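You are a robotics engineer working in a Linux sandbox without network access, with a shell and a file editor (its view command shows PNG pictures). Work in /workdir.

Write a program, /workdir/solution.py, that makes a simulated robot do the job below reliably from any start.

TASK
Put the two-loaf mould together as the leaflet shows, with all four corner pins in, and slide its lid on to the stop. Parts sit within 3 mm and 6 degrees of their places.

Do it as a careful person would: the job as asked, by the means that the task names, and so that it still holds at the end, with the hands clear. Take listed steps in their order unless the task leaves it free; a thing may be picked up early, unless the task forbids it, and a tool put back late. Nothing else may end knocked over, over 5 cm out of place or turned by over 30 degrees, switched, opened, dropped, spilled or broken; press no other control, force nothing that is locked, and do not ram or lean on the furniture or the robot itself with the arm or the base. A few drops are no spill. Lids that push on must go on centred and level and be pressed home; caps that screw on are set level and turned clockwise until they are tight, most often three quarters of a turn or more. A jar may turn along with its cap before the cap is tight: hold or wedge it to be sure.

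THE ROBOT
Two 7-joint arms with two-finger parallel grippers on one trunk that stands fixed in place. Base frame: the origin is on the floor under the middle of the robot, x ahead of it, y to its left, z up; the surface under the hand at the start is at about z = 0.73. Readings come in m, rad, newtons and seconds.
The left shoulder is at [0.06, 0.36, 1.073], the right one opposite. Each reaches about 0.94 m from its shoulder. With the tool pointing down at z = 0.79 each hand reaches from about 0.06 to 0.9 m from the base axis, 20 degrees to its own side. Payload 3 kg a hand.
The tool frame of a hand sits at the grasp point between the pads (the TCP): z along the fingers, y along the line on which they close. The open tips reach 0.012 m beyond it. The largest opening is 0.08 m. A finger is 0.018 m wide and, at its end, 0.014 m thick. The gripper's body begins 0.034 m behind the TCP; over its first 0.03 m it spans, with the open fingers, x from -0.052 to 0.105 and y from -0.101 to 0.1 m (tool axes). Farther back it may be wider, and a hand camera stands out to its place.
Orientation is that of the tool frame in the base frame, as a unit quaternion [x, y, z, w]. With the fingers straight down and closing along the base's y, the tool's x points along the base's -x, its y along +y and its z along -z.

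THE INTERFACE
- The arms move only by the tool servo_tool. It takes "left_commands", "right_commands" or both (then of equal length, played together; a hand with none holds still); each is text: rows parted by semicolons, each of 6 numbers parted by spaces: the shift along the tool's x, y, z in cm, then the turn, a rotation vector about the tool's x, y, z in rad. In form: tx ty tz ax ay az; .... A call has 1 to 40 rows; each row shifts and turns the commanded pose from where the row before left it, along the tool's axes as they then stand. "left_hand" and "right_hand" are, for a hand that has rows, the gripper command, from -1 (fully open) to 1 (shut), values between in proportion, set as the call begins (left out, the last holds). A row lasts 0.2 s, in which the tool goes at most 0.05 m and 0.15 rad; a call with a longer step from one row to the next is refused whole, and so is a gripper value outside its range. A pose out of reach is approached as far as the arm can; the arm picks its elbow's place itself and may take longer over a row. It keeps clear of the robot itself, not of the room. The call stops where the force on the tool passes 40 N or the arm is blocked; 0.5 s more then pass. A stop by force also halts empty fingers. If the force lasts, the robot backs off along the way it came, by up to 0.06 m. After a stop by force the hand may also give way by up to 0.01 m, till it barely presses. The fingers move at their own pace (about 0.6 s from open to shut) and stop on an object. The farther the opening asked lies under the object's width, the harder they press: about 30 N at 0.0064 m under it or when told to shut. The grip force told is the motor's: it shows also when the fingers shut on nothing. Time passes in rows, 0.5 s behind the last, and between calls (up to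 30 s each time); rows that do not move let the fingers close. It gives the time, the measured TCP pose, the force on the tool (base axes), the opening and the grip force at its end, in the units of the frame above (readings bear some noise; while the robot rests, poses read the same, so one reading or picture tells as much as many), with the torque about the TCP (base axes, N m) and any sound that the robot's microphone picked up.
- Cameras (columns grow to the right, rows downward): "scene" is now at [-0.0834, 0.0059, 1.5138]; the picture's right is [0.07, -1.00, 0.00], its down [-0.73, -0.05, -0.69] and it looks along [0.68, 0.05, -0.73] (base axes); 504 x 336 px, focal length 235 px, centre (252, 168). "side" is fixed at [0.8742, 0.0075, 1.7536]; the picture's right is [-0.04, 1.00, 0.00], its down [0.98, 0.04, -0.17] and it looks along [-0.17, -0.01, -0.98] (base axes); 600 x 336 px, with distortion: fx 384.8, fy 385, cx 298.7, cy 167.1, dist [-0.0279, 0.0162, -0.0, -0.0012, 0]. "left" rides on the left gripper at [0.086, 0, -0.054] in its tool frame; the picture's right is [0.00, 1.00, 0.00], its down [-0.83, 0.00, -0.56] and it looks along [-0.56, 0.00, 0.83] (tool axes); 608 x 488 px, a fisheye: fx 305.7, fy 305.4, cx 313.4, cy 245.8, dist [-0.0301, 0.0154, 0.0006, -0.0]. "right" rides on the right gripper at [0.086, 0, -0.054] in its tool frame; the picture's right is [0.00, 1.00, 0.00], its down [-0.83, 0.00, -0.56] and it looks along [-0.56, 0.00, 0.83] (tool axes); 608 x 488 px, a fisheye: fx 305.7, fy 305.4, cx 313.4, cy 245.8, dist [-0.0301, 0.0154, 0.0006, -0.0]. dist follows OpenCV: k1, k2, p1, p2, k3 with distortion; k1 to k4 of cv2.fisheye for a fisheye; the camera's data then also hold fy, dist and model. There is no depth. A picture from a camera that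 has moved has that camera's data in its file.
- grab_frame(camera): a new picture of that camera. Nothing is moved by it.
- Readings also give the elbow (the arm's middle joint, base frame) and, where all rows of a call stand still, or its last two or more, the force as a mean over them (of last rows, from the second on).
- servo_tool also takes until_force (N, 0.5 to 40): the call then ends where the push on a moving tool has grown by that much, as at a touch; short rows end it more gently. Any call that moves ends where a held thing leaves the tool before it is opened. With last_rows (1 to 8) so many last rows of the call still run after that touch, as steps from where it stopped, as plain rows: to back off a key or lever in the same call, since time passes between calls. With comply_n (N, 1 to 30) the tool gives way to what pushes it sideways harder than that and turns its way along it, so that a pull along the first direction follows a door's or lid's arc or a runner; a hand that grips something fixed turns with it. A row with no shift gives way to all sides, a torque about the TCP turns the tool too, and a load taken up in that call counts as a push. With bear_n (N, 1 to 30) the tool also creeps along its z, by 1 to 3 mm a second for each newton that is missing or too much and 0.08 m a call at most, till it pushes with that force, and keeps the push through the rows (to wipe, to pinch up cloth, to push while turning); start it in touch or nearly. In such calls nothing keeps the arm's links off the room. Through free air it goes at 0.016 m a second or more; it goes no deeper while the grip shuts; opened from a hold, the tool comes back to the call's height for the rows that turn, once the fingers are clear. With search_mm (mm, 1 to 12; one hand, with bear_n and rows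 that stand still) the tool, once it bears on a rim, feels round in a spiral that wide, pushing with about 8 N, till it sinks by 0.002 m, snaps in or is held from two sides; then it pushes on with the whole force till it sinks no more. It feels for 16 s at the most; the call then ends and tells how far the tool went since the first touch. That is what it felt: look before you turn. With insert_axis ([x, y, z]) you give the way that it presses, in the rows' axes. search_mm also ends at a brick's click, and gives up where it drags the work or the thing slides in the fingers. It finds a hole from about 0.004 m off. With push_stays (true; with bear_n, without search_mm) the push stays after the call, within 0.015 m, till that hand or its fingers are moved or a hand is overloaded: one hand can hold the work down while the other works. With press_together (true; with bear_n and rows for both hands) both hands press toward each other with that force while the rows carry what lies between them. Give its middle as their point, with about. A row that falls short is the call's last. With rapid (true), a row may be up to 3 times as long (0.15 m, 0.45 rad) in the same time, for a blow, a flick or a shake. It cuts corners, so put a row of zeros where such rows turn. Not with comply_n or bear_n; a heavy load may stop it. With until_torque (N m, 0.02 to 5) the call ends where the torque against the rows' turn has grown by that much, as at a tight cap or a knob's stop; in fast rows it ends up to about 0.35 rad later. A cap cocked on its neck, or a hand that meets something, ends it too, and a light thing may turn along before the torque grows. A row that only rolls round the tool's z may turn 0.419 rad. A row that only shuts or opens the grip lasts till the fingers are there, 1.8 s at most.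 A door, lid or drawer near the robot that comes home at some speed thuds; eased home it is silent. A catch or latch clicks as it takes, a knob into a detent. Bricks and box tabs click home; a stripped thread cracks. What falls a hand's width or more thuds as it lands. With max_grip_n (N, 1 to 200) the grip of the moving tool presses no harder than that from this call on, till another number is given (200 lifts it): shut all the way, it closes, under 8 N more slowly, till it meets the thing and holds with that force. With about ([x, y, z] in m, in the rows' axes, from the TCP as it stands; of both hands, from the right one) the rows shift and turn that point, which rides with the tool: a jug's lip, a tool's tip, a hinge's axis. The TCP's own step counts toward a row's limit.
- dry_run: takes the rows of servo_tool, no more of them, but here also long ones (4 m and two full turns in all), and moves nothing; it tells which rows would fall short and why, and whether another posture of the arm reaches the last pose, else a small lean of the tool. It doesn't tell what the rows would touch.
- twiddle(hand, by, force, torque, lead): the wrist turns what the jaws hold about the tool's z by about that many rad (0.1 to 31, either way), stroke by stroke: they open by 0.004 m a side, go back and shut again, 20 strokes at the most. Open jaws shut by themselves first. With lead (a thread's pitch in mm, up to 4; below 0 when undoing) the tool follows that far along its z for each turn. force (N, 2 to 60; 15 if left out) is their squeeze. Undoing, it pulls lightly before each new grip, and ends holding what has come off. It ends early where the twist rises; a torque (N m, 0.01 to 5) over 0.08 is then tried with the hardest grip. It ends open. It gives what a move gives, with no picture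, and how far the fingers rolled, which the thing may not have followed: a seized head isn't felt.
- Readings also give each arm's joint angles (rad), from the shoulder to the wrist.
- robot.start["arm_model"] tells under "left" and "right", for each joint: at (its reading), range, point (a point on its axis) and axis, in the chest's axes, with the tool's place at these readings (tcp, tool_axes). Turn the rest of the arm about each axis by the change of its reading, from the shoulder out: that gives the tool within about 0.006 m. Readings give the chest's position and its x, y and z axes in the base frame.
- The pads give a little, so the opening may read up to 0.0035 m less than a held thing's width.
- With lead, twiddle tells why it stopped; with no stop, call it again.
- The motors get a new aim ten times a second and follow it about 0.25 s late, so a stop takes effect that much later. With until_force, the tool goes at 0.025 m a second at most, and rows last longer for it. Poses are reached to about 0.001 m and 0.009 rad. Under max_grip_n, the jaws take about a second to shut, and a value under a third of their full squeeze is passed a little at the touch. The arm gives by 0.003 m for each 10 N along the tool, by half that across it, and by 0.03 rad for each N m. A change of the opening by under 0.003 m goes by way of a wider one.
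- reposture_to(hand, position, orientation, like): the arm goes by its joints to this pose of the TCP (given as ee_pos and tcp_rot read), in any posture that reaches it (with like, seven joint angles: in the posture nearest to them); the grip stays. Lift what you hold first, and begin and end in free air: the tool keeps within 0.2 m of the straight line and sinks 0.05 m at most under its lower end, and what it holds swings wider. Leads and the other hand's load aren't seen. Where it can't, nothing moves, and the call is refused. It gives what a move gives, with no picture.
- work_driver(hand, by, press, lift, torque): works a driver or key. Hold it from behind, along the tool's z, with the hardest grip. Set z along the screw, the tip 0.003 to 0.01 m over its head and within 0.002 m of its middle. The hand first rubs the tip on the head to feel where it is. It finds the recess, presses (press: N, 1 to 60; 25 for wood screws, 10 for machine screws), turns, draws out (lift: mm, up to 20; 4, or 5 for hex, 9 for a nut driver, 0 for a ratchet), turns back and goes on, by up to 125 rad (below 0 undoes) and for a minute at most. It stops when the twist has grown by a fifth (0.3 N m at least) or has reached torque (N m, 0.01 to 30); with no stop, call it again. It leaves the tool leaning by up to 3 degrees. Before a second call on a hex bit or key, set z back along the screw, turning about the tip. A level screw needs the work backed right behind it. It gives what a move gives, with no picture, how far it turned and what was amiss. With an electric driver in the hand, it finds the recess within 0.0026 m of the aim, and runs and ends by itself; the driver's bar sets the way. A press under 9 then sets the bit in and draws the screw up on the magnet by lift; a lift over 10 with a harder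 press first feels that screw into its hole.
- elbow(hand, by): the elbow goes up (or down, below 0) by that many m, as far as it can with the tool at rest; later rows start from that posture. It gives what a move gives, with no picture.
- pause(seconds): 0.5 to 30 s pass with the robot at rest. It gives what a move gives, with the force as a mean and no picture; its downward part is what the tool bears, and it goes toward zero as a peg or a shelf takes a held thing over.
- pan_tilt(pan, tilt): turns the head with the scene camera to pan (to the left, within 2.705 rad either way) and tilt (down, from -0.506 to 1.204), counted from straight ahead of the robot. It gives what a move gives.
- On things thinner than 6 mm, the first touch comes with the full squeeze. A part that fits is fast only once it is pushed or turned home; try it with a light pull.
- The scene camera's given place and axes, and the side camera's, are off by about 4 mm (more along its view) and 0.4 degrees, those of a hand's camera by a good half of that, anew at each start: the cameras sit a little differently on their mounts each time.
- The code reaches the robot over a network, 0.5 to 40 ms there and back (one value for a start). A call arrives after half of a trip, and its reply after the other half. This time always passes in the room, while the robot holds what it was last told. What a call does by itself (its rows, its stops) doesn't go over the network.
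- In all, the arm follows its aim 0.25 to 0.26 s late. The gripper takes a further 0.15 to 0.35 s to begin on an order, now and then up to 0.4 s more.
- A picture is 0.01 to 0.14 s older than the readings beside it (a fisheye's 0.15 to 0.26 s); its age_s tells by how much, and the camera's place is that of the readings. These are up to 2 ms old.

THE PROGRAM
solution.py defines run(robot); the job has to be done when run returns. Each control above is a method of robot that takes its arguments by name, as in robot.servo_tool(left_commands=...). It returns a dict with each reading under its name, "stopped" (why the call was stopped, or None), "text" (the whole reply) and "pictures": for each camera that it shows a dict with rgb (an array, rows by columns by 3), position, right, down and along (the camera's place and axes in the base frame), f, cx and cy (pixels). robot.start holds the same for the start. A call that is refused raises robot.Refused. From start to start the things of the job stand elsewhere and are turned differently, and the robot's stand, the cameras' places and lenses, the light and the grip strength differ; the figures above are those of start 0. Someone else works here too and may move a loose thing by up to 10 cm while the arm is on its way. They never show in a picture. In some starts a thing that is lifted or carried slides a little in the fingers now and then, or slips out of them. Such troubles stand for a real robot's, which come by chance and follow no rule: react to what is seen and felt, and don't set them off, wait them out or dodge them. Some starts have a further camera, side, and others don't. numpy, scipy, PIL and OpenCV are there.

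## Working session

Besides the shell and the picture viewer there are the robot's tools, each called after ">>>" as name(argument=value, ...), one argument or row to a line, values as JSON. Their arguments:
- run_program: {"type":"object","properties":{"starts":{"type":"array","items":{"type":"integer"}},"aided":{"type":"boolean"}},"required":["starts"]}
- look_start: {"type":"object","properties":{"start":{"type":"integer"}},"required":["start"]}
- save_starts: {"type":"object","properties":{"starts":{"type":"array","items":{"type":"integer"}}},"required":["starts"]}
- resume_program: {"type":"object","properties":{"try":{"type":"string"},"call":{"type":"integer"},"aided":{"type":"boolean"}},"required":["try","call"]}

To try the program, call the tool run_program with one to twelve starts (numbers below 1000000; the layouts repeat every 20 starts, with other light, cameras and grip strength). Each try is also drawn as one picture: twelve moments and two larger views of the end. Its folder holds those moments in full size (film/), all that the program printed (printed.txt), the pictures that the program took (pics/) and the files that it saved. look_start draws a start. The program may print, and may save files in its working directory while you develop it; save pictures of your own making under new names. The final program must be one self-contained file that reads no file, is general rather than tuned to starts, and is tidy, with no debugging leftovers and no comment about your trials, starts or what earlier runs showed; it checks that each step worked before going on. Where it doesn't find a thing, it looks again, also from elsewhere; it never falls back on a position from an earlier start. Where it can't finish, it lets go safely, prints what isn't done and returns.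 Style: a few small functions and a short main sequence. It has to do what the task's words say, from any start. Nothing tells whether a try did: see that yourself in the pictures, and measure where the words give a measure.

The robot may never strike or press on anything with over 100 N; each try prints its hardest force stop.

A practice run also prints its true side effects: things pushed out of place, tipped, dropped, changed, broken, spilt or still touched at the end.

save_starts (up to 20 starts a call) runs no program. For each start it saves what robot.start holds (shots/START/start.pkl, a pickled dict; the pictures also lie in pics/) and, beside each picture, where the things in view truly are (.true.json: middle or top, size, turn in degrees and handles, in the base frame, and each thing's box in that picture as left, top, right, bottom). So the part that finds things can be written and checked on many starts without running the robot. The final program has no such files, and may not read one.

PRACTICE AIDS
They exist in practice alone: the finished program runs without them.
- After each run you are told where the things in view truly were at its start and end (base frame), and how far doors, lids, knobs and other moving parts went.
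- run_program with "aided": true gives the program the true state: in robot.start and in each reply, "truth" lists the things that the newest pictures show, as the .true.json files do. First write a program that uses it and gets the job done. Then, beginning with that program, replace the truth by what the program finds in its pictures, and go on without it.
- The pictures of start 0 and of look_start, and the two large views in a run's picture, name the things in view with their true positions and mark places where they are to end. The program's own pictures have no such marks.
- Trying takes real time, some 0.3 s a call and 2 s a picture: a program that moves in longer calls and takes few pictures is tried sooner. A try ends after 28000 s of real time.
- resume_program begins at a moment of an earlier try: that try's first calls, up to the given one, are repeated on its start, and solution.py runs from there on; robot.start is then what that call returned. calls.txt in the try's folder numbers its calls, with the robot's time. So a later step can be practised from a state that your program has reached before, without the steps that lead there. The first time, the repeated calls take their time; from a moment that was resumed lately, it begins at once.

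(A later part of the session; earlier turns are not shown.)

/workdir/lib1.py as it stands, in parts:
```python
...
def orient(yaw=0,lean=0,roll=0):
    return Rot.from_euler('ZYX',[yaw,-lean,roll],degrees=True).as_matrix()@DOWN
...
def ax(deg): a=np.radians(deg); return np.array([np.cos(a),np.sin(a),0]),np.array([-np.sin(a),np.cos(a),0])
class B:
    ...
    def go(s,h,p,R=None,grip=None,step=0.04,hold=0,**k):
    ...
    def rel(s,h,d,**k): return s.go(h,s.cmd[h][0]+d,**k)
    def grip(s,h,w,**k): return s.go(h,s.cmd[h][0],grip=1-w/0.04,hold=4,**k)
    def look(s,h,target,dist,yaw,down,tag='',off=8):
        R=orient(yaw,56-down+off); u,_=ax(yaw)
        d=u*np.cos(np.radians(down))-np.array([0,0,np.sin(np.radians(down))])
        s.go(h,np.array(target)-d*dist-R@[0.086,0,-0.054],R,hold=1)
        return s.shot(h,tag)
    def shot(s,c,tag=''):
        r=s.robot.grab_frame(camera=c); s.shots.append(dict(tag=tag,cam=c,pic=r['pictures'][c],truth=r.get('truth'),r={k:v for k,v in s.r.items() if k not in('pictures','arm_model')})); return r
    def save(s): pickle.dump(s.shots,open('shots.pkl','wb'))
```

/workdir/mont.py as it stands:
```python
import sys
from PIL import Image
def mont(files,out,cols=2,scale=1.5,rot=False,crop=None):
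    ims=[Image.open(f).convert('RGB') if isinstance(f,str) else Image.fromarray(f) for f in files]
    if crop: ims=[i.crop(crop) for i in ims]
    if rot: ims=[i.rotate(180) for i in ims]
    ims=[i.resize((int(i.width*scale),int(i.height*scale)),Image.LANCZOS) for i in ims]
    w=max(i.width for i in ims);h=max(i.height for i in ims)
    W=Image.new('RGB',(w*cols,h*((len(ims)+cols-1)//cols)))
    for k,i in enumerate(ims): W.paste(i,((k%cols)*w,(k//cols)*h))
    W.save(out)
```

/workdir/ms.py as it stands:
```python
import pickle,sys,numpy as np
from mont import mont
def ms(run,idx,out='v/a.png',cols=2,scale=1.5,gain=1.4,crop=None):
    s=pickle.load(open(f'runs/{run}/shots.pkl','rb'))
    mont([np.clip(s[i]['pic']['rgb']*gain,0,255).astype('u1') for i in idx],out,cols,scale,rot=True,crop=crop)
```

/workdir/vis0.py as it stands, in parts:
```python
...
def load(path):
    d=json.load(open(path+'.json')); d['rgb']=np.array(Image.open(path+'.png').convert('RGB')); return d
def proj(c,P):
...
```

View /workdir/v/a.png

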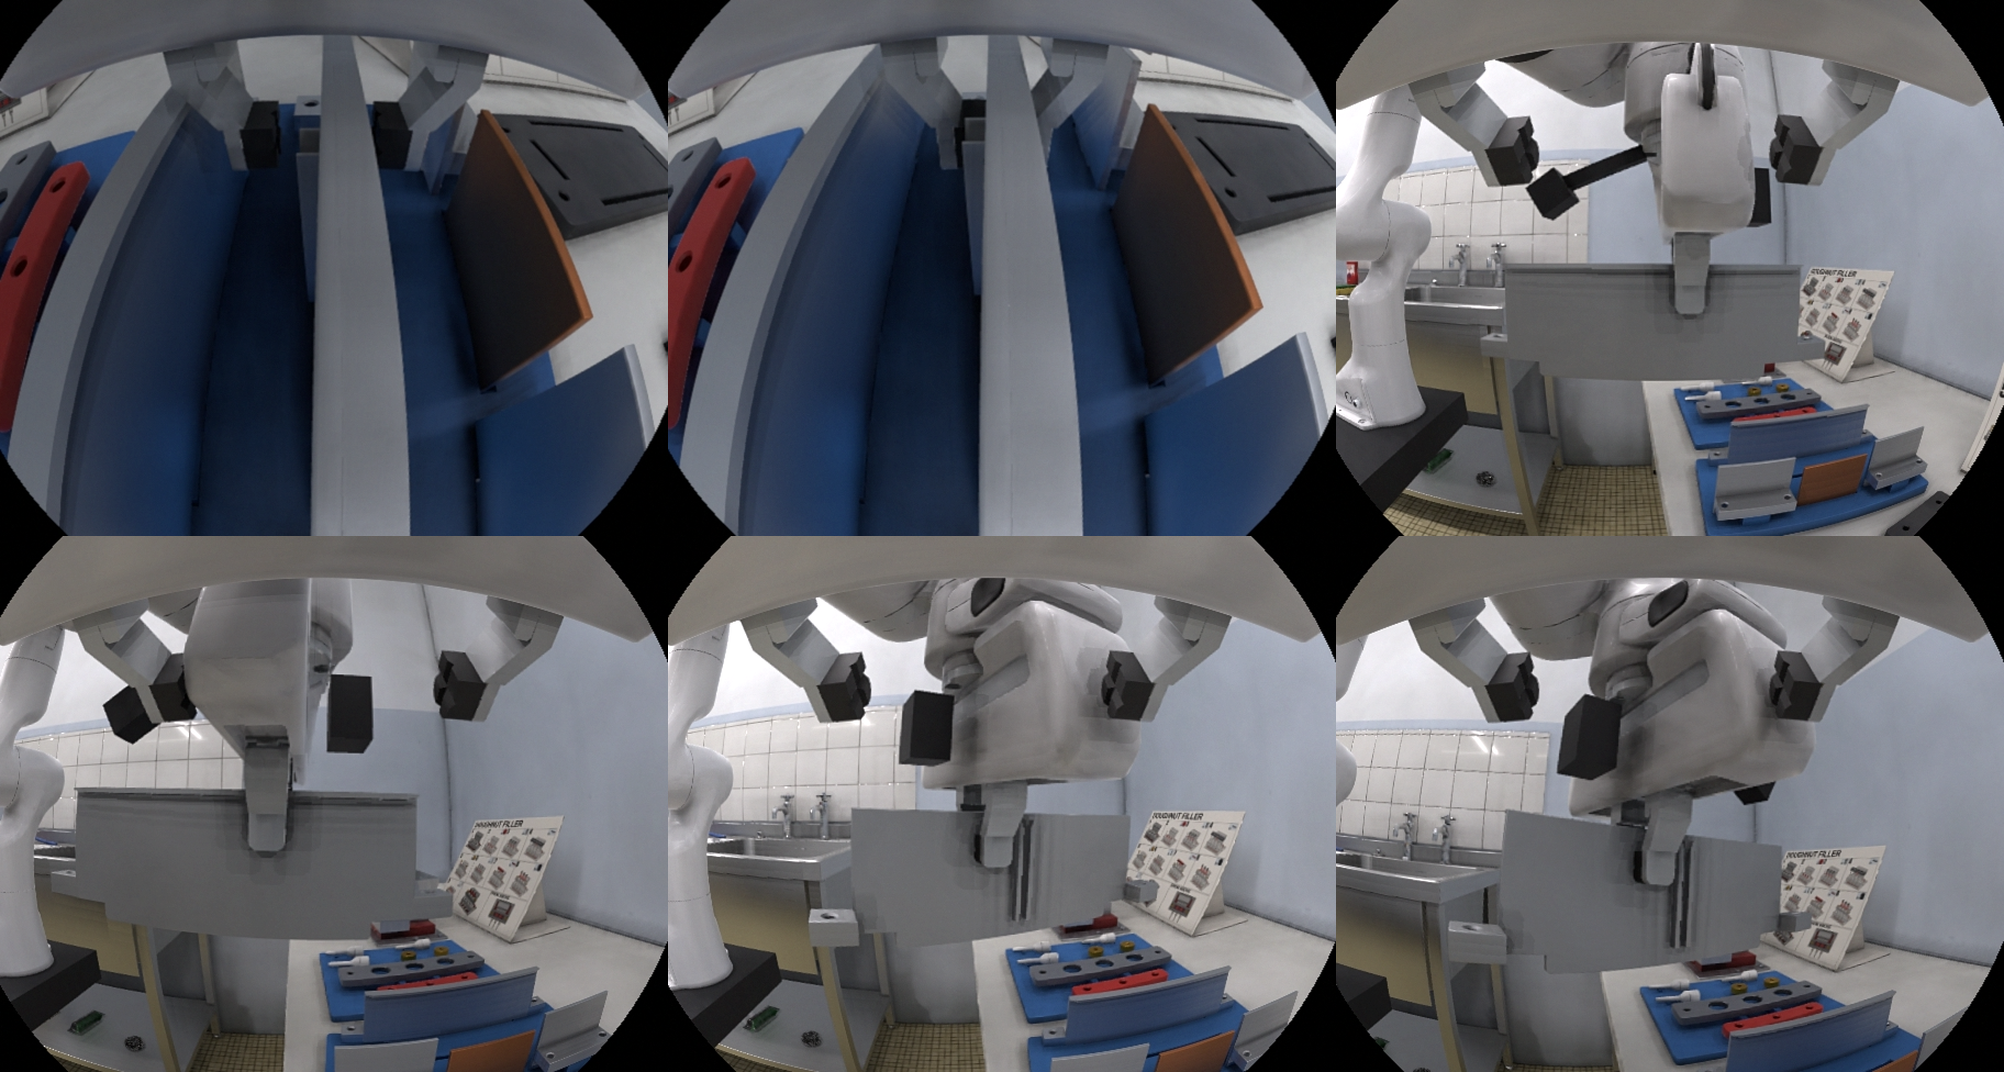

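```bash
cd /workdir; cat > fit0.py <<'E'
import numpy as np, cv2, pickle
from scipy.spatial.transform import Rotation as Rot
from scipy.optimize import least_squares
from scipy.ndimage import map_coordinates
from vis0 import *
def corrected(c,d):
    """d: shift (mm) and turn (mrad) in camera axes"""
    A=np.array([c['right'],c['down'],c['along']]); U,_,V=np.linalg.svd(A);A=U@V
    c=dict(c); c['position']=np.array(c['position'])+A.T@d[:3]/1000
    c['right'],c['down'],c['along']=Rot.from_rotvec(d[3:]/1000).as_matrix().T@A
    return c
def seg(a,b,n,dark=(0,0,0),m=0.08):
    t=np.linspace(m,1-m,n)[:,None];a=np.array(a,float);b=np.array(b,float)
    return np.hstack([a+(b-a)*t,np.tile((b-a)/np.linalg.norm(b-a),(n,1)),np.tile(dark,(n,1))])
def circ(c,r,n=12,dark=1):
    a=np.arange(n)*2*np.pi/n;u=np.c_[np.cos(a),np.sin(a),0*a]
    return np.hstack([np.array(c)+r*u,np.c_[-u[:,1],u[:,0],0*a],-dark*u])
def slot(cx,cy,hx,hy,z,nx,ny):
    return np.vstack([seg((cx-hx,cy+s*hy,z),(cx+hx,cy+s*hy,z),nx,(0,-s,0),0.05 if nx>2 else .35) for s in(1,-1)]+[seg((cx+s*hx,cy-hy,z),(cx+s*hx,cy+hy,z),ny,(-s,0,0),0.1 if ny>2 else .35) for s in(1,-1)])
def base_model(g):
    return np.vstack([slot(0,s*g[0],g[1],g[2],0,24,2) for s in(1,-1)]+[slot(s*g[3],0,g[5],g[4],0,2,8) for s in(1,-1)]+[circ((s*g[6],t*g[7],0),g[8]) for s in(1,-1) for t in(1,-1)])
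def place(M,p):
    R=Rot.from_euler('z',p[3],degrees=True).as_matrix()
    return (M[:,:3]@R.T+p[:3])/1000,M[:,3:6]@R.T,M[:,6:9]@R.T
def freemask(c):
    m=np.zeros(c['rgb'].shape[:2],'u1');cv2.circle(m,(313,246),315,1,-1);m[400:]=0;m[:6]=0;m[:,:6]=0;m[:,-6:]=0
    m[305:,85:225]=0;m[305:,410:550]=0
    return m
def search(c,P,T,D,R):
    g=np.sqrt(cv2.GaussianBlur(c['rgb'].astype('f4').mean(2),(0,0),0.6)+4)
    g=cv2.GaussianBlur(c['rgb'].astype('f4').mean(2),(0,0),0.6)
    u=proj(c,P);t=proj(c,P+T*1e-4)-u;t/=np.linalg.norm(t,axis=1)[:,None];n=np.c_[-t[:,1],t[:,0]]
    sg=np.sign(((proj(c,P+D*1e-4)-u)*n).sum(1)); n=n*np.where(sg==0,1,sg)[:,None]
    s=np.arange(-R-1,R+1.01,0.25)
    q=u[:,None]+s[None,:,None]*n[:,None]
    pr=sum(map_coordinates(g,[q[...,1]+k*t[:,1,None],q[...,0]+k*t[:,0,None]],order=3,mode='nearest') for k in(-.7,0,.7))/3
    d=pr[:,:-4]-pr[:,4:];s=s[2:-2];d=np.where(sg[:,None]==0,abs(d),d)
    d0=d/(pr[:,2:-2]+10) if R>3 else d
    i=np.argmax(d0,1);ok=(i>0)&(i<len(s)-1);i=np.clip(i,1,len(s)-2);k=np.arange(len(i))
    a,b,e=d[k,i-1],d[k,i],d[k,i+1]
    off=s[i]+0.25*np.clip(0.5*(a-e)/np.minimum(a-2*b+e,-1e-6),-1,1)
    ui=np.clip(u,0,[607,487]).astype(int)
    ok&=(b>2)&(freemask(c)[ui[:,1],ui[:,0]]>0)
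    return u+off[:,None]*n,n,ok
E
cat > cal0.py <<'E'
from fit0 import *
S=pickle.load(open('runs/004_start0/shots.pkl','rb'))
idx=[0,1,2,3,4,5,11,12,13,14,16]
x=np.r_[834,-66,746,-82,np.zeros(12),44,81,3,100,21,3,118,34,4.]
def cam(i,x): return corrected(S[i]['pic'],x[4:10] if S[i]['cam']=='right' else x[10:16])
for R in(12,12,8,6,4,3,2,2,2):
    obs=[search(cam(i,x),*place(base_model(x[16:]),x[:4]),R) for i in idx]
    x0=x.copy()
    def res(x,parts=False):
        P=place(base_model(x[16:]),x[:4])[0]
        r=[((proj(cam(i,x),P)-q)*n).sum(1)[ok] for i,(q,n,ok) in zip(idx,obs)]
        if parts:return r
        return np.concatenate(r+[x[4:16]*0.01,(x[16:]-x0[16:])*(100 if R>4 else 0)])
    o=least_squares(res,x,loss='cauchy',f_scale=R/6);x=o.x
np.set_printoptions(precision=2,suppress=True,linewidth=150)
print(x[:4],x[4:10],x[10:16],x[16:],sep='\n')
print([(len(r),round(float(np.median(abs(r))),2)) for r in res(x,True)])
print('sd',np.sqrt(np.diag(np.linalg.inv(o.jac.T@o.jac)))*0.2)
np.save('cal_s0.npy',x)
E
python3 cal0.py
```

```text
[833.24 -65.57 745.64 -81.71]
[-2.13  2.68 -2.45 -3.16  2.91  0.67]
[ 0.61 -2.77 -3.09 -0.78 -0.5  -4.47]
[ 44.19  81.4    2.53 100.28  20.66   2.86 117.51  34.18   3.86]
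[(168, 0.83), (192, 0.33), (192, 0.33), (187, 0.38), (171, 0.36), (171, 0.54), (192, 0.29), (182, 0.25), (160, 0.24), (69, 0.98), (130, 0.16)]
sd [0.03 0.03 0.23 0.02 0.1  0.12 0.16 0.33 0.45 0.37 0.1  0.2  0.18 0.4  0.33 0.26 0.02 0.05 0.01 0.04 0.04 0.02 0.04 0.03 0.02]
```

```bash
cd /workdir; cat > t.py <<'E'
from fit0 import *
from mont import mont
S=pickle.load(open('runs/004_start0/shots.pkl','rb'));x=np.load('cal_s0.npy')
def cam(i): return corrected(S[i]['pic'],x[4:10] if S[i]['cam']=='right' else x[10:16])
ims=[]
for i in (0,5,14,4):
    c=cam(i);P,T,D=place(base_model(x[16:]),x[:4]);q,n,ok=search(c,P,T,D,2);u=proj(c,P)
    im=cv2.resize(np.clip(c['rgb']*2.5,0,255).astype('u1'),None,fx=1.6,fy=1.6,interpolation=cv2.INTER_CUBIC)
    for a,b,k in zip(u,q,ok):
        if k: cv2.line(im,tuple(((a+.5)*1.6).astype(int)),tuple(((a+(b-a)*15+.5)*1.6).astype(int)),(255,0,0),1);cv2.circle(im,tuple(((a+.5)*1.6).astype(int)),1,(0,255,0))
    ims.append(im)
mont(ims,'v/a.png',2,1)
E
python3 t.py
```

```text
(no output)
```

View /workdir/v/a.png

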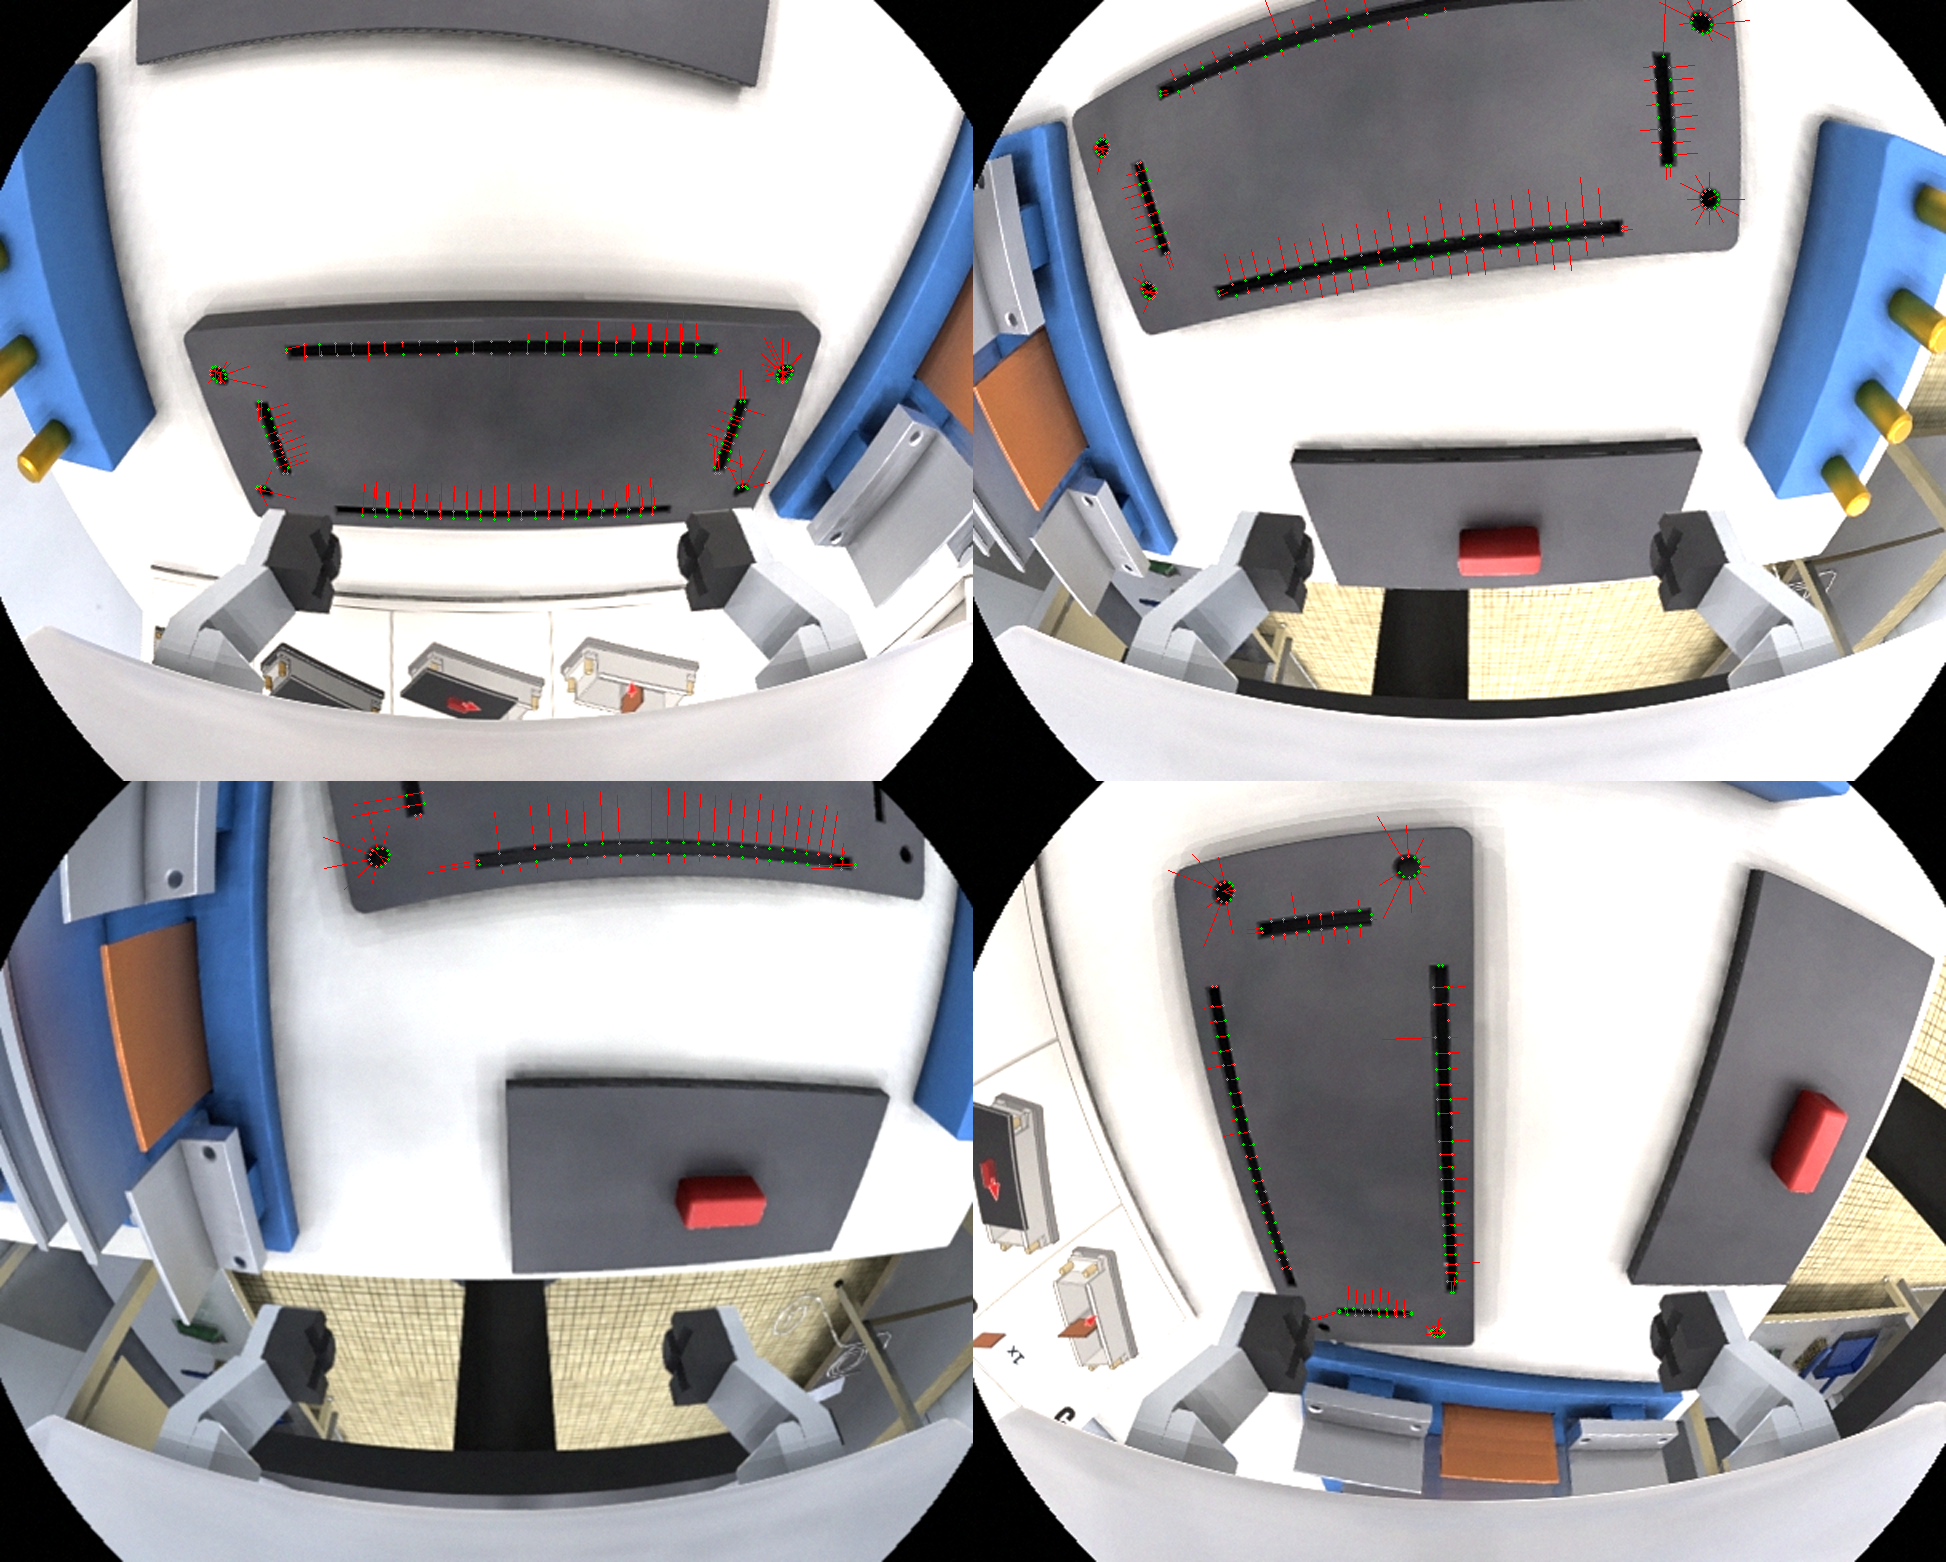

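```bash
cd /workdir; cat > cal1.py <<'E'
from fit0 import *
import sys
np.set_printoptions(precision=2,suppress=True,linewidth=150)
S=pickle.load(open('runs/004_start0/shots.pkl','rb'))
idx=[0,1,2,3,4,5,11,12,13,14,16]
xs=np.load('cal_s0.npy')
for mode in ('intr','pose','both'):
    x=np.r_[xs,np.zeros(10),np.zeros(6*len(idx))]
    def cam(i,x):
        k=0 if S[i]['cam']=='right' else 1; j=idx.index(i)
        c=corrected(S[i]['pic'],x[4+6*k:10+6*k]+x[35+6*j:41+6*j]);e=x[25+5*k:30+5*k]
        c['f']+=e[0];c['fy']+=e[0]+e[4];c['cx']+=e[1];c['cy']+=e[2];c['dist']=c['dist']+[e[3]/100,0,0,0];return c
    for R in(3,2,2):
        obs=[search(cam(i,x),*place(base_model(x[16:]),x[:4]),R) for i in idx]
        def res(x,parts=False):
            P=place(base_model(x[16:]),x[:4])[0]
            r=[((proj(cam(i,x),P)-q)*n).sum(1)[ok] for i,(q,n,ok) in zip(idx,obs)]
            if parts:return r
            return np.concatenate(r+[x[4:16]*0.01,x[25:35]*(0.01 if mode!='pose' else 100),x[35:]*(0.2 if mode!='intr' else 100)])
        o=least_squares(res,x,loss='soft_l1',f_scale=R/6);x=o.x
    print(mode,x[:4],x[4:10],x[10:16],x[16:25],x[25:35],sep='\n')
    if mode!='intr':print(x[35:].reshape(-1,6))
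    print([(len(r),round(float(np.median(abs(r))),2)) for r in res(x,True)])
E
python3 cal1.py; python3 -c "
from ms import *
ms('004_start0',[0,5],crop=(100,0,400,260),scale=3,gain=3)"
```

```text
intr
[833.32 -65.74 745.69 -81.7 ]
[ -1.92   3.67  -5.07 -12.83  -0.39   1.4 ]
[  0.54  -3.81  -4.47   0.73 -27.25  -2.1 ]
[ 44.11  81.37   2.6  100.17  20.7    2.86 117.23  34.09   3.99]
[ 3.26 -0.61  3.95  0.55 -0.64  2.75 -8.15 -2.02 -1.24  0.9 ]
[(169, 0.64), (192, 0.33), (192, 0.38), (187, 0.5), (176, 0.39), (172, 0.6), (192, 0.27), (182, 0.24), (160, 0.29), (70, 1.0), (128, 0.18)]
pose
[833.04 -66.04 745.46 -82.2 ]
[-1.12  1.16 -1.99 -8.3  -3.96  7.22]
[ 1.55 -2.44 -3.63 -0.13 -3.48  3.41]
[ 44.12  81.41   2.55 100.26  20.65   2.9  117.36  34.1    3.95]
[-0. -0. -0. -0.  0. -0. -0. -0. -0.  0.]
[[ 0.28  0.55 -0.83 -0.35 -2.02  5.86]
 [ 0.01 -0.68  0.53  0.18 -0.22 -0.46]
 [ 0.15  0.24 -0.22  1.25 -0.84  2.  ]
 [-0.41 -0.14  0.08 -0.1   3.43 -3.72]
 [-0.46 -0.82  0.24 -3.95  3.81  0.3 ]
 [ 0.41  0.84  0.13  0.87 -0.89 -1.72]
 [-0.11  0.55 -0.45  0.57  0.92 -1.13]
 [-0.55  0.17 -0.27  1.06  0.35  2.67]
 [ 0.25 -0.48  0.44 -0.28 -1.49 -0.67]
 [-0.32  0.53 -0.85  0.07 -0.07  2.31]
 [ 0.77 -0.84  1.28 -1.83  0.02 -1.72]]
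[(171, 0.33), (192, 0.2), (192, 0.35), (187, 0.32), (172, 0.28), (172, 0.53), (192, 0.26), (183, 0.18), (161, 0.27), (70, 0.85), (128, 0.14)]
both
[833.02 -66.04 745.58 -82.15]
[ -1.44   0.91  -3.02  -8.65 -10.65   6.16]
[  1.26  -5.22  -4.45  -8.49 -12.     3.1 ]
[ 44.33  81.82   2.56 100.74  20.76   2.91 117.92  34.26   3.96]
[ 0.02 -2.49 -0.44 -0.12  0.27 -0.61 -2.95 -0.87 -0.25  3.7 ]
[[ 0.21  0.45 -0.76 -0.04 -1.95  6.28]
 [-0.26 -0.69  0.38 -0.14 -0.15 -0.41]
 [-0.    0.13 -0.18  0.73 -1.34  1.58]
 [-0.23 -0.31  0.12  0.17  2.7  -3.56]
 [-0.22 -0.63  0.12 -2.62  3.96  0.42]
 [ 0.51  1.2   0.26  0.82 -0.54 -1.88]
 [-0.15  0.54 -0.42  0.7   3.13 -0.63]
 [-0.46  0.1  -0.02  1.66  0.24  2.94]
 [ 0.79 -0.79  0.21 -0.94 -5.68 -0.95]
 [-0.67  0.72 -1.6   0.15 -0.05  1.15]
 [ 0.53 -0.61  2.34 -1.66 -0.09 -1.2 ]]
[(171, 0.32), (192, 0.2), (192, 0.34), (188, 0.32), (172, 0.28), (172, 0.54), (192, 0.26), (183, 0.17), (161, 0.27), (70, 0.81), (128, 0.14)]
```

View /workdir/v/a.png

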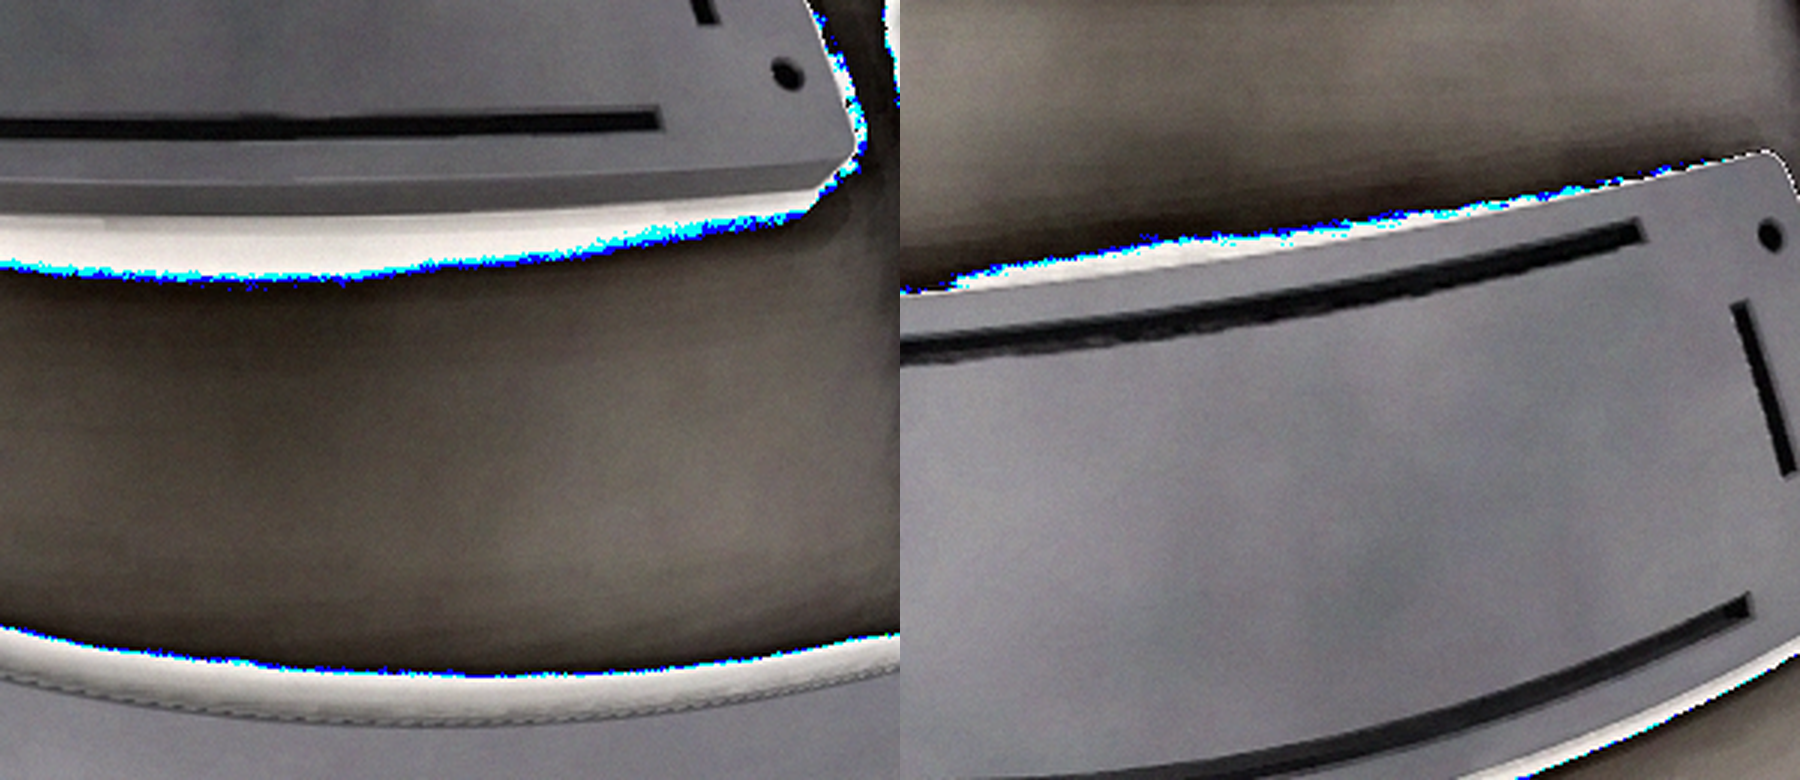

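```bash
cd /workdir; sed -i "s/\['rgb'\]\*gain/['rgb']*float(gain)/" ms.py; cat lib1.py > solution.py; cat >> solution.py <<'E'
def run(robot):
    b=B(robot)
    try: main(b)
    finally: b.save()
def under(b,h,target,dist,yaw,down,tag):
    "camera looks at target, which lies 25 deg below the optical axis (fingers far above)"
    return b.look(h,target,dist,yaw,down,tag,off=25)
def main(b):
    h='right'
    u,v=ax(-82); c=np.array([0.8333,-0.0657,0.746])
    b.go(h,(0.75,-0.15,0.9),orient(0,0))
    b.look(h,c+0.1*u-0.035*v,0.10,8,65,'base',off=15)
    b.look(h,c+0.1*u-0.035*v,0.10,70,55,'base',off=10)
    b.go(h,(0.6,-0.2,0.9),orient(0,0))
    # lid
    u,v=ax(-88);c=np.array([0.628,-0.111,0.753])
    b.go(h,c+[0,0,0.06],orient(92),hold=1,grip=0);b.shot(h,'lid')
    b.go(h,c,step=0.015,until_force=10);b.grip(h,0);b.shot(h,'lid')
    b.rel(h,[0,0,0.1],hold=3)
    b.go(h,(0.5,-0.12,1.0),orient(92),hold=3)
    L='left'
    b.go(L,(0.5,0.25,1.0),orient(-88,40))
    b.look(L,(0.496,-0.012,0.985),0.16,-88,0,'lid left end',off=0)
    b.look(L,(0.55,-0.012,0.985),0.13,-88,0,'lid left end',off=0)
    b.look(L,(0.5,-0.05,0.985),0.19,-88,-25,'lid under',off=0)
    b.look(L,(0.5,0.1,0.985),0.2,-88,0,'away',off=0)
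    b.go(h,(0.5,-0.12,1.0),orient(-88),hold=3)
    b.look(L,(0.496,-0.012,0.985),0.20,-88,0,'lid right end',off=0)
    b.look(L,(0.55,-0.012,0.985),0.19,-88,0,'lid right end',off=0)
    b.look(L,(0.5,-0.05,0.985),0.22,-88,-25,'lid under',off=0)
    b.go(L,(0.5,0.3,1.0),orient(-88,20))
    b.go(h,c+[0,0,0.1],orient(92));b.go(h,c+[0,0,0.02]);b.go(h,c-[0,0,0.003],step=0.005,until_force=5);b.grip(h,0.05);b.rel(h,[0,0,0.12])
    # pin
    c=np.array([0.703,-0.278,0.797])
    b.go(h,c+[0,0,0.06],orient(90),hold=1);b.shot(h,'pin')
    b.go(h,c,step=0.015,until_force=10);b.grip(h,0);b.shot(h,'pin')
    b.rel(h,[0,0,0.04],step=0.01,hold=3);b.rel(h,[0,0,0.05]);b.shot(h,'pin')
    b.go(h,(0.5,-0.1,1.0),orient(90),hold=3)
    b.look(L,(0.5,-0.1,0.965),0.16,-90,0,'pin',off=0)
    b.look(L,(0.5,-0.1,0.96),0.14,-90,10,'pin',off=0)
    b.go(L,(0.5,0.3,1.0),orient(-88,20))
    b.go(h,c+[0,0,0.1],orient(90));b.go(h,c+[0,0,0.04],hold=1);b.go(h,c-[0,0,0.003],step=0.005,until_force=8);b.grip(h,0.05);b.rel(h,[0,0,0.12])
    b.go(h,(0.5,-0.25,1.0),orient(90,30),grip=-1)
    # end
    h=L;u,v=ax(-6)
    c=np.array([0.637,0.14,0.80])+0.0125*v
    b.go(h,c+[0,0,0.08],orient(-6),grip=1-0.02/0.04,hold=1);b.shot(h,'end')
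    b.go(h,c,step=0.015,until_force=10);b.grip(h,0);b.shot(h,'end')
    b.rel(h,[0,0,0.03],step=0.01,hold=3);b.rel(h,[0,0,0.07]);b.shot(h,'end')
    b.go(h,(0.5,0.1,1.0),orient(0),hold=2)
    b.look('right',(0.5,0.1,0.97),0.22,90,0,'end out',off=0)
    b.look('right',(0.5,0.1,0.96),0.21,90,-20,'end out',off=0)
    b.go('right',(0.5,-0.15,1.0),orient(90,50))
    b.go(h,(0.5,0.1,1.0),orient(-90),hold=2)
    b.look('right',(0.5,0.1,0.97),0.19,90,0,'end edge',off=0)
    b.go('right',(0.5,-0.15,1.0),orient(90,50))
    b.go(h,(0.5,0.1,1.0),orient(-180),hold=2)
    b.look('right',(0.5,0.1,0.97),0.22,90,0,'end in',off=0)
    b.go('right',(0.5,-0.15,1.0),orient(90,50))
    b.go(h,c+[0,0,0.1],orient(-6));b.go(h,c+[0,0,0.02],hold=1);b.go(h,c-[0,0,0.003],step=0.005,until_force=8);b.grip(h,0.02);b.rel(h,[0,0,0.1])
    # side
    c=np.array([0.738,0.199,0.797])-0.006*v+0.025*u
    b.go(h,c+[0,0,0.06],orient(-6),grip=1-0.02/0.04,hold=1)
    b.go(h,c,step=0.015,until_force=10);b.grip(h,0)
    b.rel(h,[0,0,0.03],step=0.01,hold=3);b.rel(h,[0,0,0.07]);b.shot(h,'side')
    b.go(h,(0.5,0.15,1.0),orient(0),hold=2)
    b.look('right',(0.475,0.15,0.975),0.23,90,0,'side out',off=0)
    b.go('right',(0.5,-0.15,1.0),orient(90,50))
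    b.go(h,(0.5,0.15,1.0),orient(90),hold=2)
    b.look('right',(0.5,0.02,0.98),0.17,90,0,'side edge',off=0)
    b.go('right',(0.5,-0.15,1.0),orient(90,50))
    b.go(h,(0.5,0.15,1.0),orient(-90),hold=2)
    b.look('right',(0.5,0.075,0.98),0.12,90,0,'side edge',off=0)
    b.go('right',(0.5,-0.15,1.0),orient(90,50))
    b.go(h,(0.5,0.15,1.0),orient(-180),hold=2)
    b.look('right',(0.525,0.15,0.975),0.23,90,0,'side in',off=0)
E
```

```text
(no output)
```

>>> run_program(
  starts=[0],
  aided=true,
)

```text
start 0: the program ran to its end; ended at 167 s after 103 calls; force stops 1, the hardest at 40 N; side effects: mould side1 is still touched; picture: runs/005_start0/film.png
truly, at the start (base frame, m): black mould base middle [0.834, -0.066, 0.738], turned -82.0 degrees; black sliding lid middle [0.628, -0.111, 0.747], turned -88.0 degrees; long mould side middle [0.738, 0.199, 0.776], turned -6.0 degrees; short mould end middle [0.637, 0.14, 0.775], turned -6.0 degrees; long mould side middle [0.743, 0.243, 0.776], turned -6.0 degrees; short mould end middle [0.824, 0.119, 0.775], turned -6.0 degrees; copper divider middle [0.731, 0.138, 0.769], turned -6.0 degrees; brass corner pin middle [0.703, -0.278, 0.771], turned -89.0 degrees; brass corner pin middle [0.748, -0.277, 0.771], turned -89.0 degrees; brass corner pin middle [0.793, -0.276, 0.771], turned -89.0 degrees; brass corner pin middle [0.838, -0.275, 0.771], turned -89.0 degrees; pin holder middle [0.771, -0.277, 0.752], turned 1.0 degrees; red press bar middle [0.75, 0.338, 0.76], turned 0.0 degrees; slotted holder middle [0.736, 0.182, 0.745], turned -6.0 degrees; white nozzle middle [0.657, 0.48, 0.75], turned -90.0 degrees; grey clamp plate middle [0.75, 0.406, 0.76], turned 0.0 degrees
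truly, at the end (base frame, m): black mould base middle [0.834, -0.066, 0.738], turned -82.0 degrees; black sliding lid middle [0.627, -0.111, 0.747], turned -88.0 degrees; long mould side middle [0.525, 0.146, 0.98], turned -179.0 degrees; short mould end middle [0.638, 0.14, 0.775], turned -6.0 degrees; long mould side middle [0.743, 0.243, 0.776], turned -6.0 degrees; short mould end middle [0.824, 0.119, 0.775], turned -6.0 degrees; copper divider middle [0.731, 0.138, 0.769], turned -6.0 degrees; brass corner pin middle [0.703, -0.278, 0.771], turned -89.0 degrees; brass corner pin middle [0.749, -0.277, 0.771], turned -89.0 degrees; brass corner pin middle [0.793, -0.276, 0.771], turned -89.0 degrees; brass corner pin middle [0.838, -0.275, 0.771], turned -89.0 degrees; slotted holder middle [0.736, 0.182, 0.745], turned -6.0 degrees; red press bar middle [0.75, 0.338, 0.76], turned 0.0 degrees; grey clamp plate middle [0.75, 0.406, 0.76], turned 0.0 degrees; white nozzle middle [0.657, 0.48, 0.75], turned -90.0 degrees
 [ 0.13  0.22 -0.07] F [-1.6, 0.1, 3.7] T [0.02, 0.01, 0.0] w 0.0039 30.1 
left [0.6383 0.1524 0.797 ] [-6. -0.  0.] err [0.8 0.8 4. ] [ 0.13  0.22 -0.07] F [0.3, 0.3, -0.3] T [-0.02, 0.01, -0.03] w 0.0199 0.1 
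left [0.6383 0.1524 0.897 ] [-6. -0.  0.] err [0.2 1.  0.2] [ 0.13  0.22 -0.07] F [0.5, -0.2, 0.0] T [-0.04, 0.03, 0.0] w 0.0199 0.0 
left [0.7622 0.1904 0.857 ] [-6. -0.  0.] err [-0.6  1.6 -0.5] [ 0.13  0.22 -0.07] F [-0.6, 0.0, 0.3] T [0.0, 0.05, -0.03] w 0.0199 0.0 
left [0.7622 0.1904 0.797 ] [-6. -0.  0.] err [-0.5  1.4  0.3] [ 0.13  0.22 -0.07] F [-1.0, -0.7, 0.0] T [0.03, 0.01, 0.0] w 0.0199 0.0 
left [0.7622 0.1904 0.797 ] [-6. -0.  0.] err [-0.6  1.3  0.7] [0.01 0.23 0.04] F [-0.1, 0.2, -0.9] T [-0.03, -0.02, -0.09] w 0.004 30.3 
left [0.7622 0.1904 0.827 ] [-6. -0.  0.] err [-0.3  1.7  0.5] [0.12 0.11 0.27] F [-0.3, 0.3, -1.8] T [0.0, -0.07, -0.01] w 0.004 29.8 
left [0.7622 0.1904 0.897 ] [-6. -0.  0.] err [-0.1  2.5  0.1] [0.12 0.11 0.27] F [0.7, -0.1, -2.1] T [0.0, -0.06, 0.02] w 0.004 30.0 
left [0.5  0.15 1.  ] [ 0. -0.  0.] err [0.8 0.4 1.8] [0.11 0.11 0.34] F [0.4, -0.7, -1.8] T [-0.02, -0.04, -0.02] w 0.004 30.4 
right [0.475  0.0129 1.0161] [90. 56. -0.] err [ 0.5 -0.4  0.1] [-0.26 -0.15  0.11] F [0.7, 0.2, -0.1] T [0.03, 0.01, -0.01] w 0.08 0.1 
right [ 0.5  -0.15  1.  ] [90. 50.  0.] err [-0.3 -0.6 -0.3] [-0.06  0.07  0.03] F [0.6, 0.5, 0.6] T [-0.02, 0.0, 0.0] w 0.08 0.1 
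left [0.5  0.15 1.  ] [90. -0.  0.] err [0.6 0.  1.4] [ 0.    0.   -0.16] F [-0.6, -1.2, -2.5] T [0.07, -0.03, 0.02] w 0.004 29.8 
right [ 0.5    -0.0571  1.0211] [90. 56. -0.] err [-0.7 -0.2 -1.2] [0.03 0.07 0.22] F [-0.2, 0.6, -0.1] T [0.03, -0.02, 0.04] w 0.08 0.1 
right [ 0.5  -0.15  1.  ] [90. 50.  0.] err [-0.6 -0.7 -0.4] [0.3  0.07 0.03] F [0.0, -0.1, 0.1] T [0.0, -0.01, -0.03] w 0.08 0.0 
left [0.5  0.15 1.  ] [-90.  -0.   0.] err [0.3 0.8 2.1] [0.4  0.08 0.08] F [0.6, -0.3, -2.8] T [-0.04, 0.02, -0.03] w 0.004 29.7 
right [0.5    0.0479 1.0211] [90. 56. -0.] err [-0.9  1.  -0.8] [-0.01  0.17  0.37] F [-1.0, -0.2, 0.3] T [0.01, 0.0, 0.02] w 0.08 0.0 
right [ 0.5  -0.15  1.  ] [90. 50.  0.] err [ 1.   0.1 -0.1] [ 0.05 -0.18  0.  ] F [-0.1, 0.6, 0.1] T [0.0, 0.02, 0.02] w 0.08 0.1 
left [0.5  0.15 1.  ] [-180.   -0.    0.] err [0.7 0.6 1.7] [-0.    0.23  0.46] F [-0.4, 0.9, -2.0] T [-0.01, 0.06, 0.03] w 0.004 30.0 
right [0.525  0.0129 1.0161] [90. 56. -0.] err [-0.5  0.2 -1.3] [-0.26 -0.15  0.11] F [-0.3, -0.5, 0.2] T [-0.01, -0.04, -0.03] w 0.08 0.0
```

```bash
cd /workdir; grep -n -B1 -A1 stopped runs/005_start0/printed.txt | cut -c1-220; grep -n "w 0.0[01]" runs/005_start0/printed.txt | cut -c1-150 | sed -n '1,4p;8,14p'; python3 -c "
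from ms import *
s=pickle.load(open('runs/005_start0/shots.pkl','rb'));print([(i,x['tag']) for i,x in enumerate(s)])
ms('005_start0',[4,5,6,8,9,10],cols=3,scale=1.1,gain=1.5)
"
```

```text
21-right [ 0.628 -0.111  0.773] [92. -0.  0.] err [-0.3  0.6 -0.8] [ 0.    0.   -0.22] F [-0.6, -1.1, -2.0] T [0.02, -0.02, 0.0] w 0.0179 29.9 
22:right [ 0.628 -0.111  0.75 ] [92. -0.  0.] err [0.2 1.1 4.1] [ 0.    0.   -0.22] F [0.4, 0.0, -3.2] T [0.01, 0.02, 0.0] w 0.0179 29.7 stopped in row 5 (right hand): the force on the tool changed by as muc
23-right [ 0.628  -0.111   0.7541] [92. -0.  0.] err [-0.8  1.  -0.5] [ 0.    0.   -0.06] F [-0.1, 0.4, -0.8] T [-0.03, 0.02, -0.01] w 0.0497 0.1 
--
25-right [ 0.703 -0.278  0.857] [90. -0.  0.] err [-0.1 -0.4  0.2] [0.   0.16 0.16] F [-0.2, 0.4, 0.6] T [0.02, 0.01, 0.01] w 0.0497 0.1 
26:right [ 0.703 -0.278  0.797] [90. -0.  0.] err [ 0.3  0.4 19.5] [ 0.08 -0.4   0.08] F [-0.5, -0.3, 0.5] T [0.0, 0.0, 0.03] w 0.0497 0.1 stopped in row 4 (right hand): the force on the tool changed by as muc
27:right [ 0.703  -0.278   0.8165] [90. -0.  0.] err [ 0.6 -0.5  0.9] [0.   0.   0.16] F [0.2, -0.4, -0.5] T [0.0, 0.01, 0.0] w 0.0001 2.0 stopped in row 1 (right hand): the force on the tool passed its limit 
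28-right [ 0.703  -0.278   0.8565] [90. -0.  0.] err [1.5 0.3 0.5] [0.   0.   0.16] F [0.5, 0.5, 0.0] T [0.0, 0.04, 0.03] w 0.0001 0.1 
--
35-right [ 0.703 -0.278  0.837] [90. -0.  0.] err [1.1 0.1 0.6] [0.   0.   0.16] F [0.0, 0.2, 0.6] T [0.01, 0.01, 0.01] w 0.0001 0.1 
36:right [ 0.703 -0.278  0.794] [90. -0.  0.] err [ 1.3  0.3 23.1] [0.   0.   0.16] F [0.2, -0.5, 0.1] T [0.03, -0.01, -0.01] w 0.0001 0.0 stopped in row 7 (right hand): the force on the tool changed by as muc
37-right [ 0.703  -0.278   0.8171] [90. -0.  0.] err [0.6 0.3 0.3] [-0.   -0.16  0.16] F [0.3, -0.7, 0.6] T [-0.03, -0.01, 0.02] w 0.05 0.2 
7:right [ 0.628 -0.111  0.753] [92. -0.  0.] err [-0.1  1.   0.7] [ 0.08  0.08 -0.06] F [-0.2, -0.7, 3.1] T [-0.11, 0.08, -0.02] w 0.0179 30.2 
8:right [ 0.628 -0.111  0.853] [92. -0.  0.] err [-0.8  0.4  0.2] [0.08 0.08 0.11] F [0.1, -0.5, -3.7] T [0.01, 0.02, -0.02] w 0.0179 30.7 
9:right [ 0.5  -0.12  1.  ] [92. -0.  0.] err [1.5 2.  0.2] [0.16 0.   0.11] F [0.5, -0.3, -2.9] T [-0.01, 0.02, -0.03] w 0.0179 29.8 
15:right [ 0.5  -0.12  1.  ] [-88.  -0.   0.] err [0.5 1.7 0.7] [-0.24 -0.09 -0.06] F [0.1, -0.9, -2.6] T [-0.02, -0.03, -0.02] w 0.0179 30.2 
27:right [ 0.703  -0.278   0.8165] [90. -0.  0.] err [ 0.6 -0.5  0.9] [0.   0.   0.16] F [0.2, -0.4, -0.5] T [0.0, 0.01, 0.0] w 0.0001 2.0 stopped in 
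28:right [ 0.703  -0.278   0.8565] [90. -0.  0.] err [1.5 0.3 0.5] [0.   0.   0.16] F [0.5, 0.5, 0.0] T [0.0, 0.04, 0.03] w 0.0001 0.1 
29:right [ 0.703  -0.278   0.9065] [90. -0.  0.] err [1.4 0.7 1.1] [0.   0.   0.16] F [1.0, 0.0, -1.0] T [0.02, 0.06, -0.02] w 0.0001 0.1 
30:right [ 0.5 -0.1  1. ] [90. -0.  0.] err [ 0.  -0.2  1.6] [0.   0.   0.16] F [-0.2, -0.4, 0.8] T [0.05, -0.01, -0.02] w 0.0001 0.0 
34:right [ 0.703 -0.278  0.897] [90. -0.  0.] err [1.3 1.  0.5] [0.08 0.08 0.16] F [0.3, 0.4, 0.1] T [-0.04, -0.04, 0.0] w 0.0001 0.0 
35:right [ 0.703 -0.278  0.837] [90. -0.  0.] err [1.1 0.1 0.6] [0.   0.   0.16] F [0.0, 0.2, 0.6] T [0.01, 0.01, 0.01] w 0.0001 0.1 
36:right [ 0.703 -0.278  0.794] [90. -0.  0.] err [ 1.3  0.3 23.1] [0.   0.   0.16] F [0.2, -0.5, 0.1] T [0.03, -0.01, -0.01] w 0.0001 0.0 stopped in 
[(0, 'base'), (1, 'base'), (2, 'lid'), (3, 'lid'), (4, 'lid left end'), (5, 'lid left end'), (6, 'lid under'), (7, 'away'), (8, 'lid right end'), (9, 'lid right end'), (10, 'lid under'), (11, 'pin'), (12, 'pin'), (13, 'pin'), (14, 'pin'), (15, 'pin'), (16, 'end'), (17, 'end'), (18, 'end'), (19, 'end out'), (20, 'end out'), (21, 'end edge'), (22, 'end in'), (23, 'side'), (24, 'side out'), (25, 'side edge'), (26, 'side edge'), (27, 'side in')]
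```

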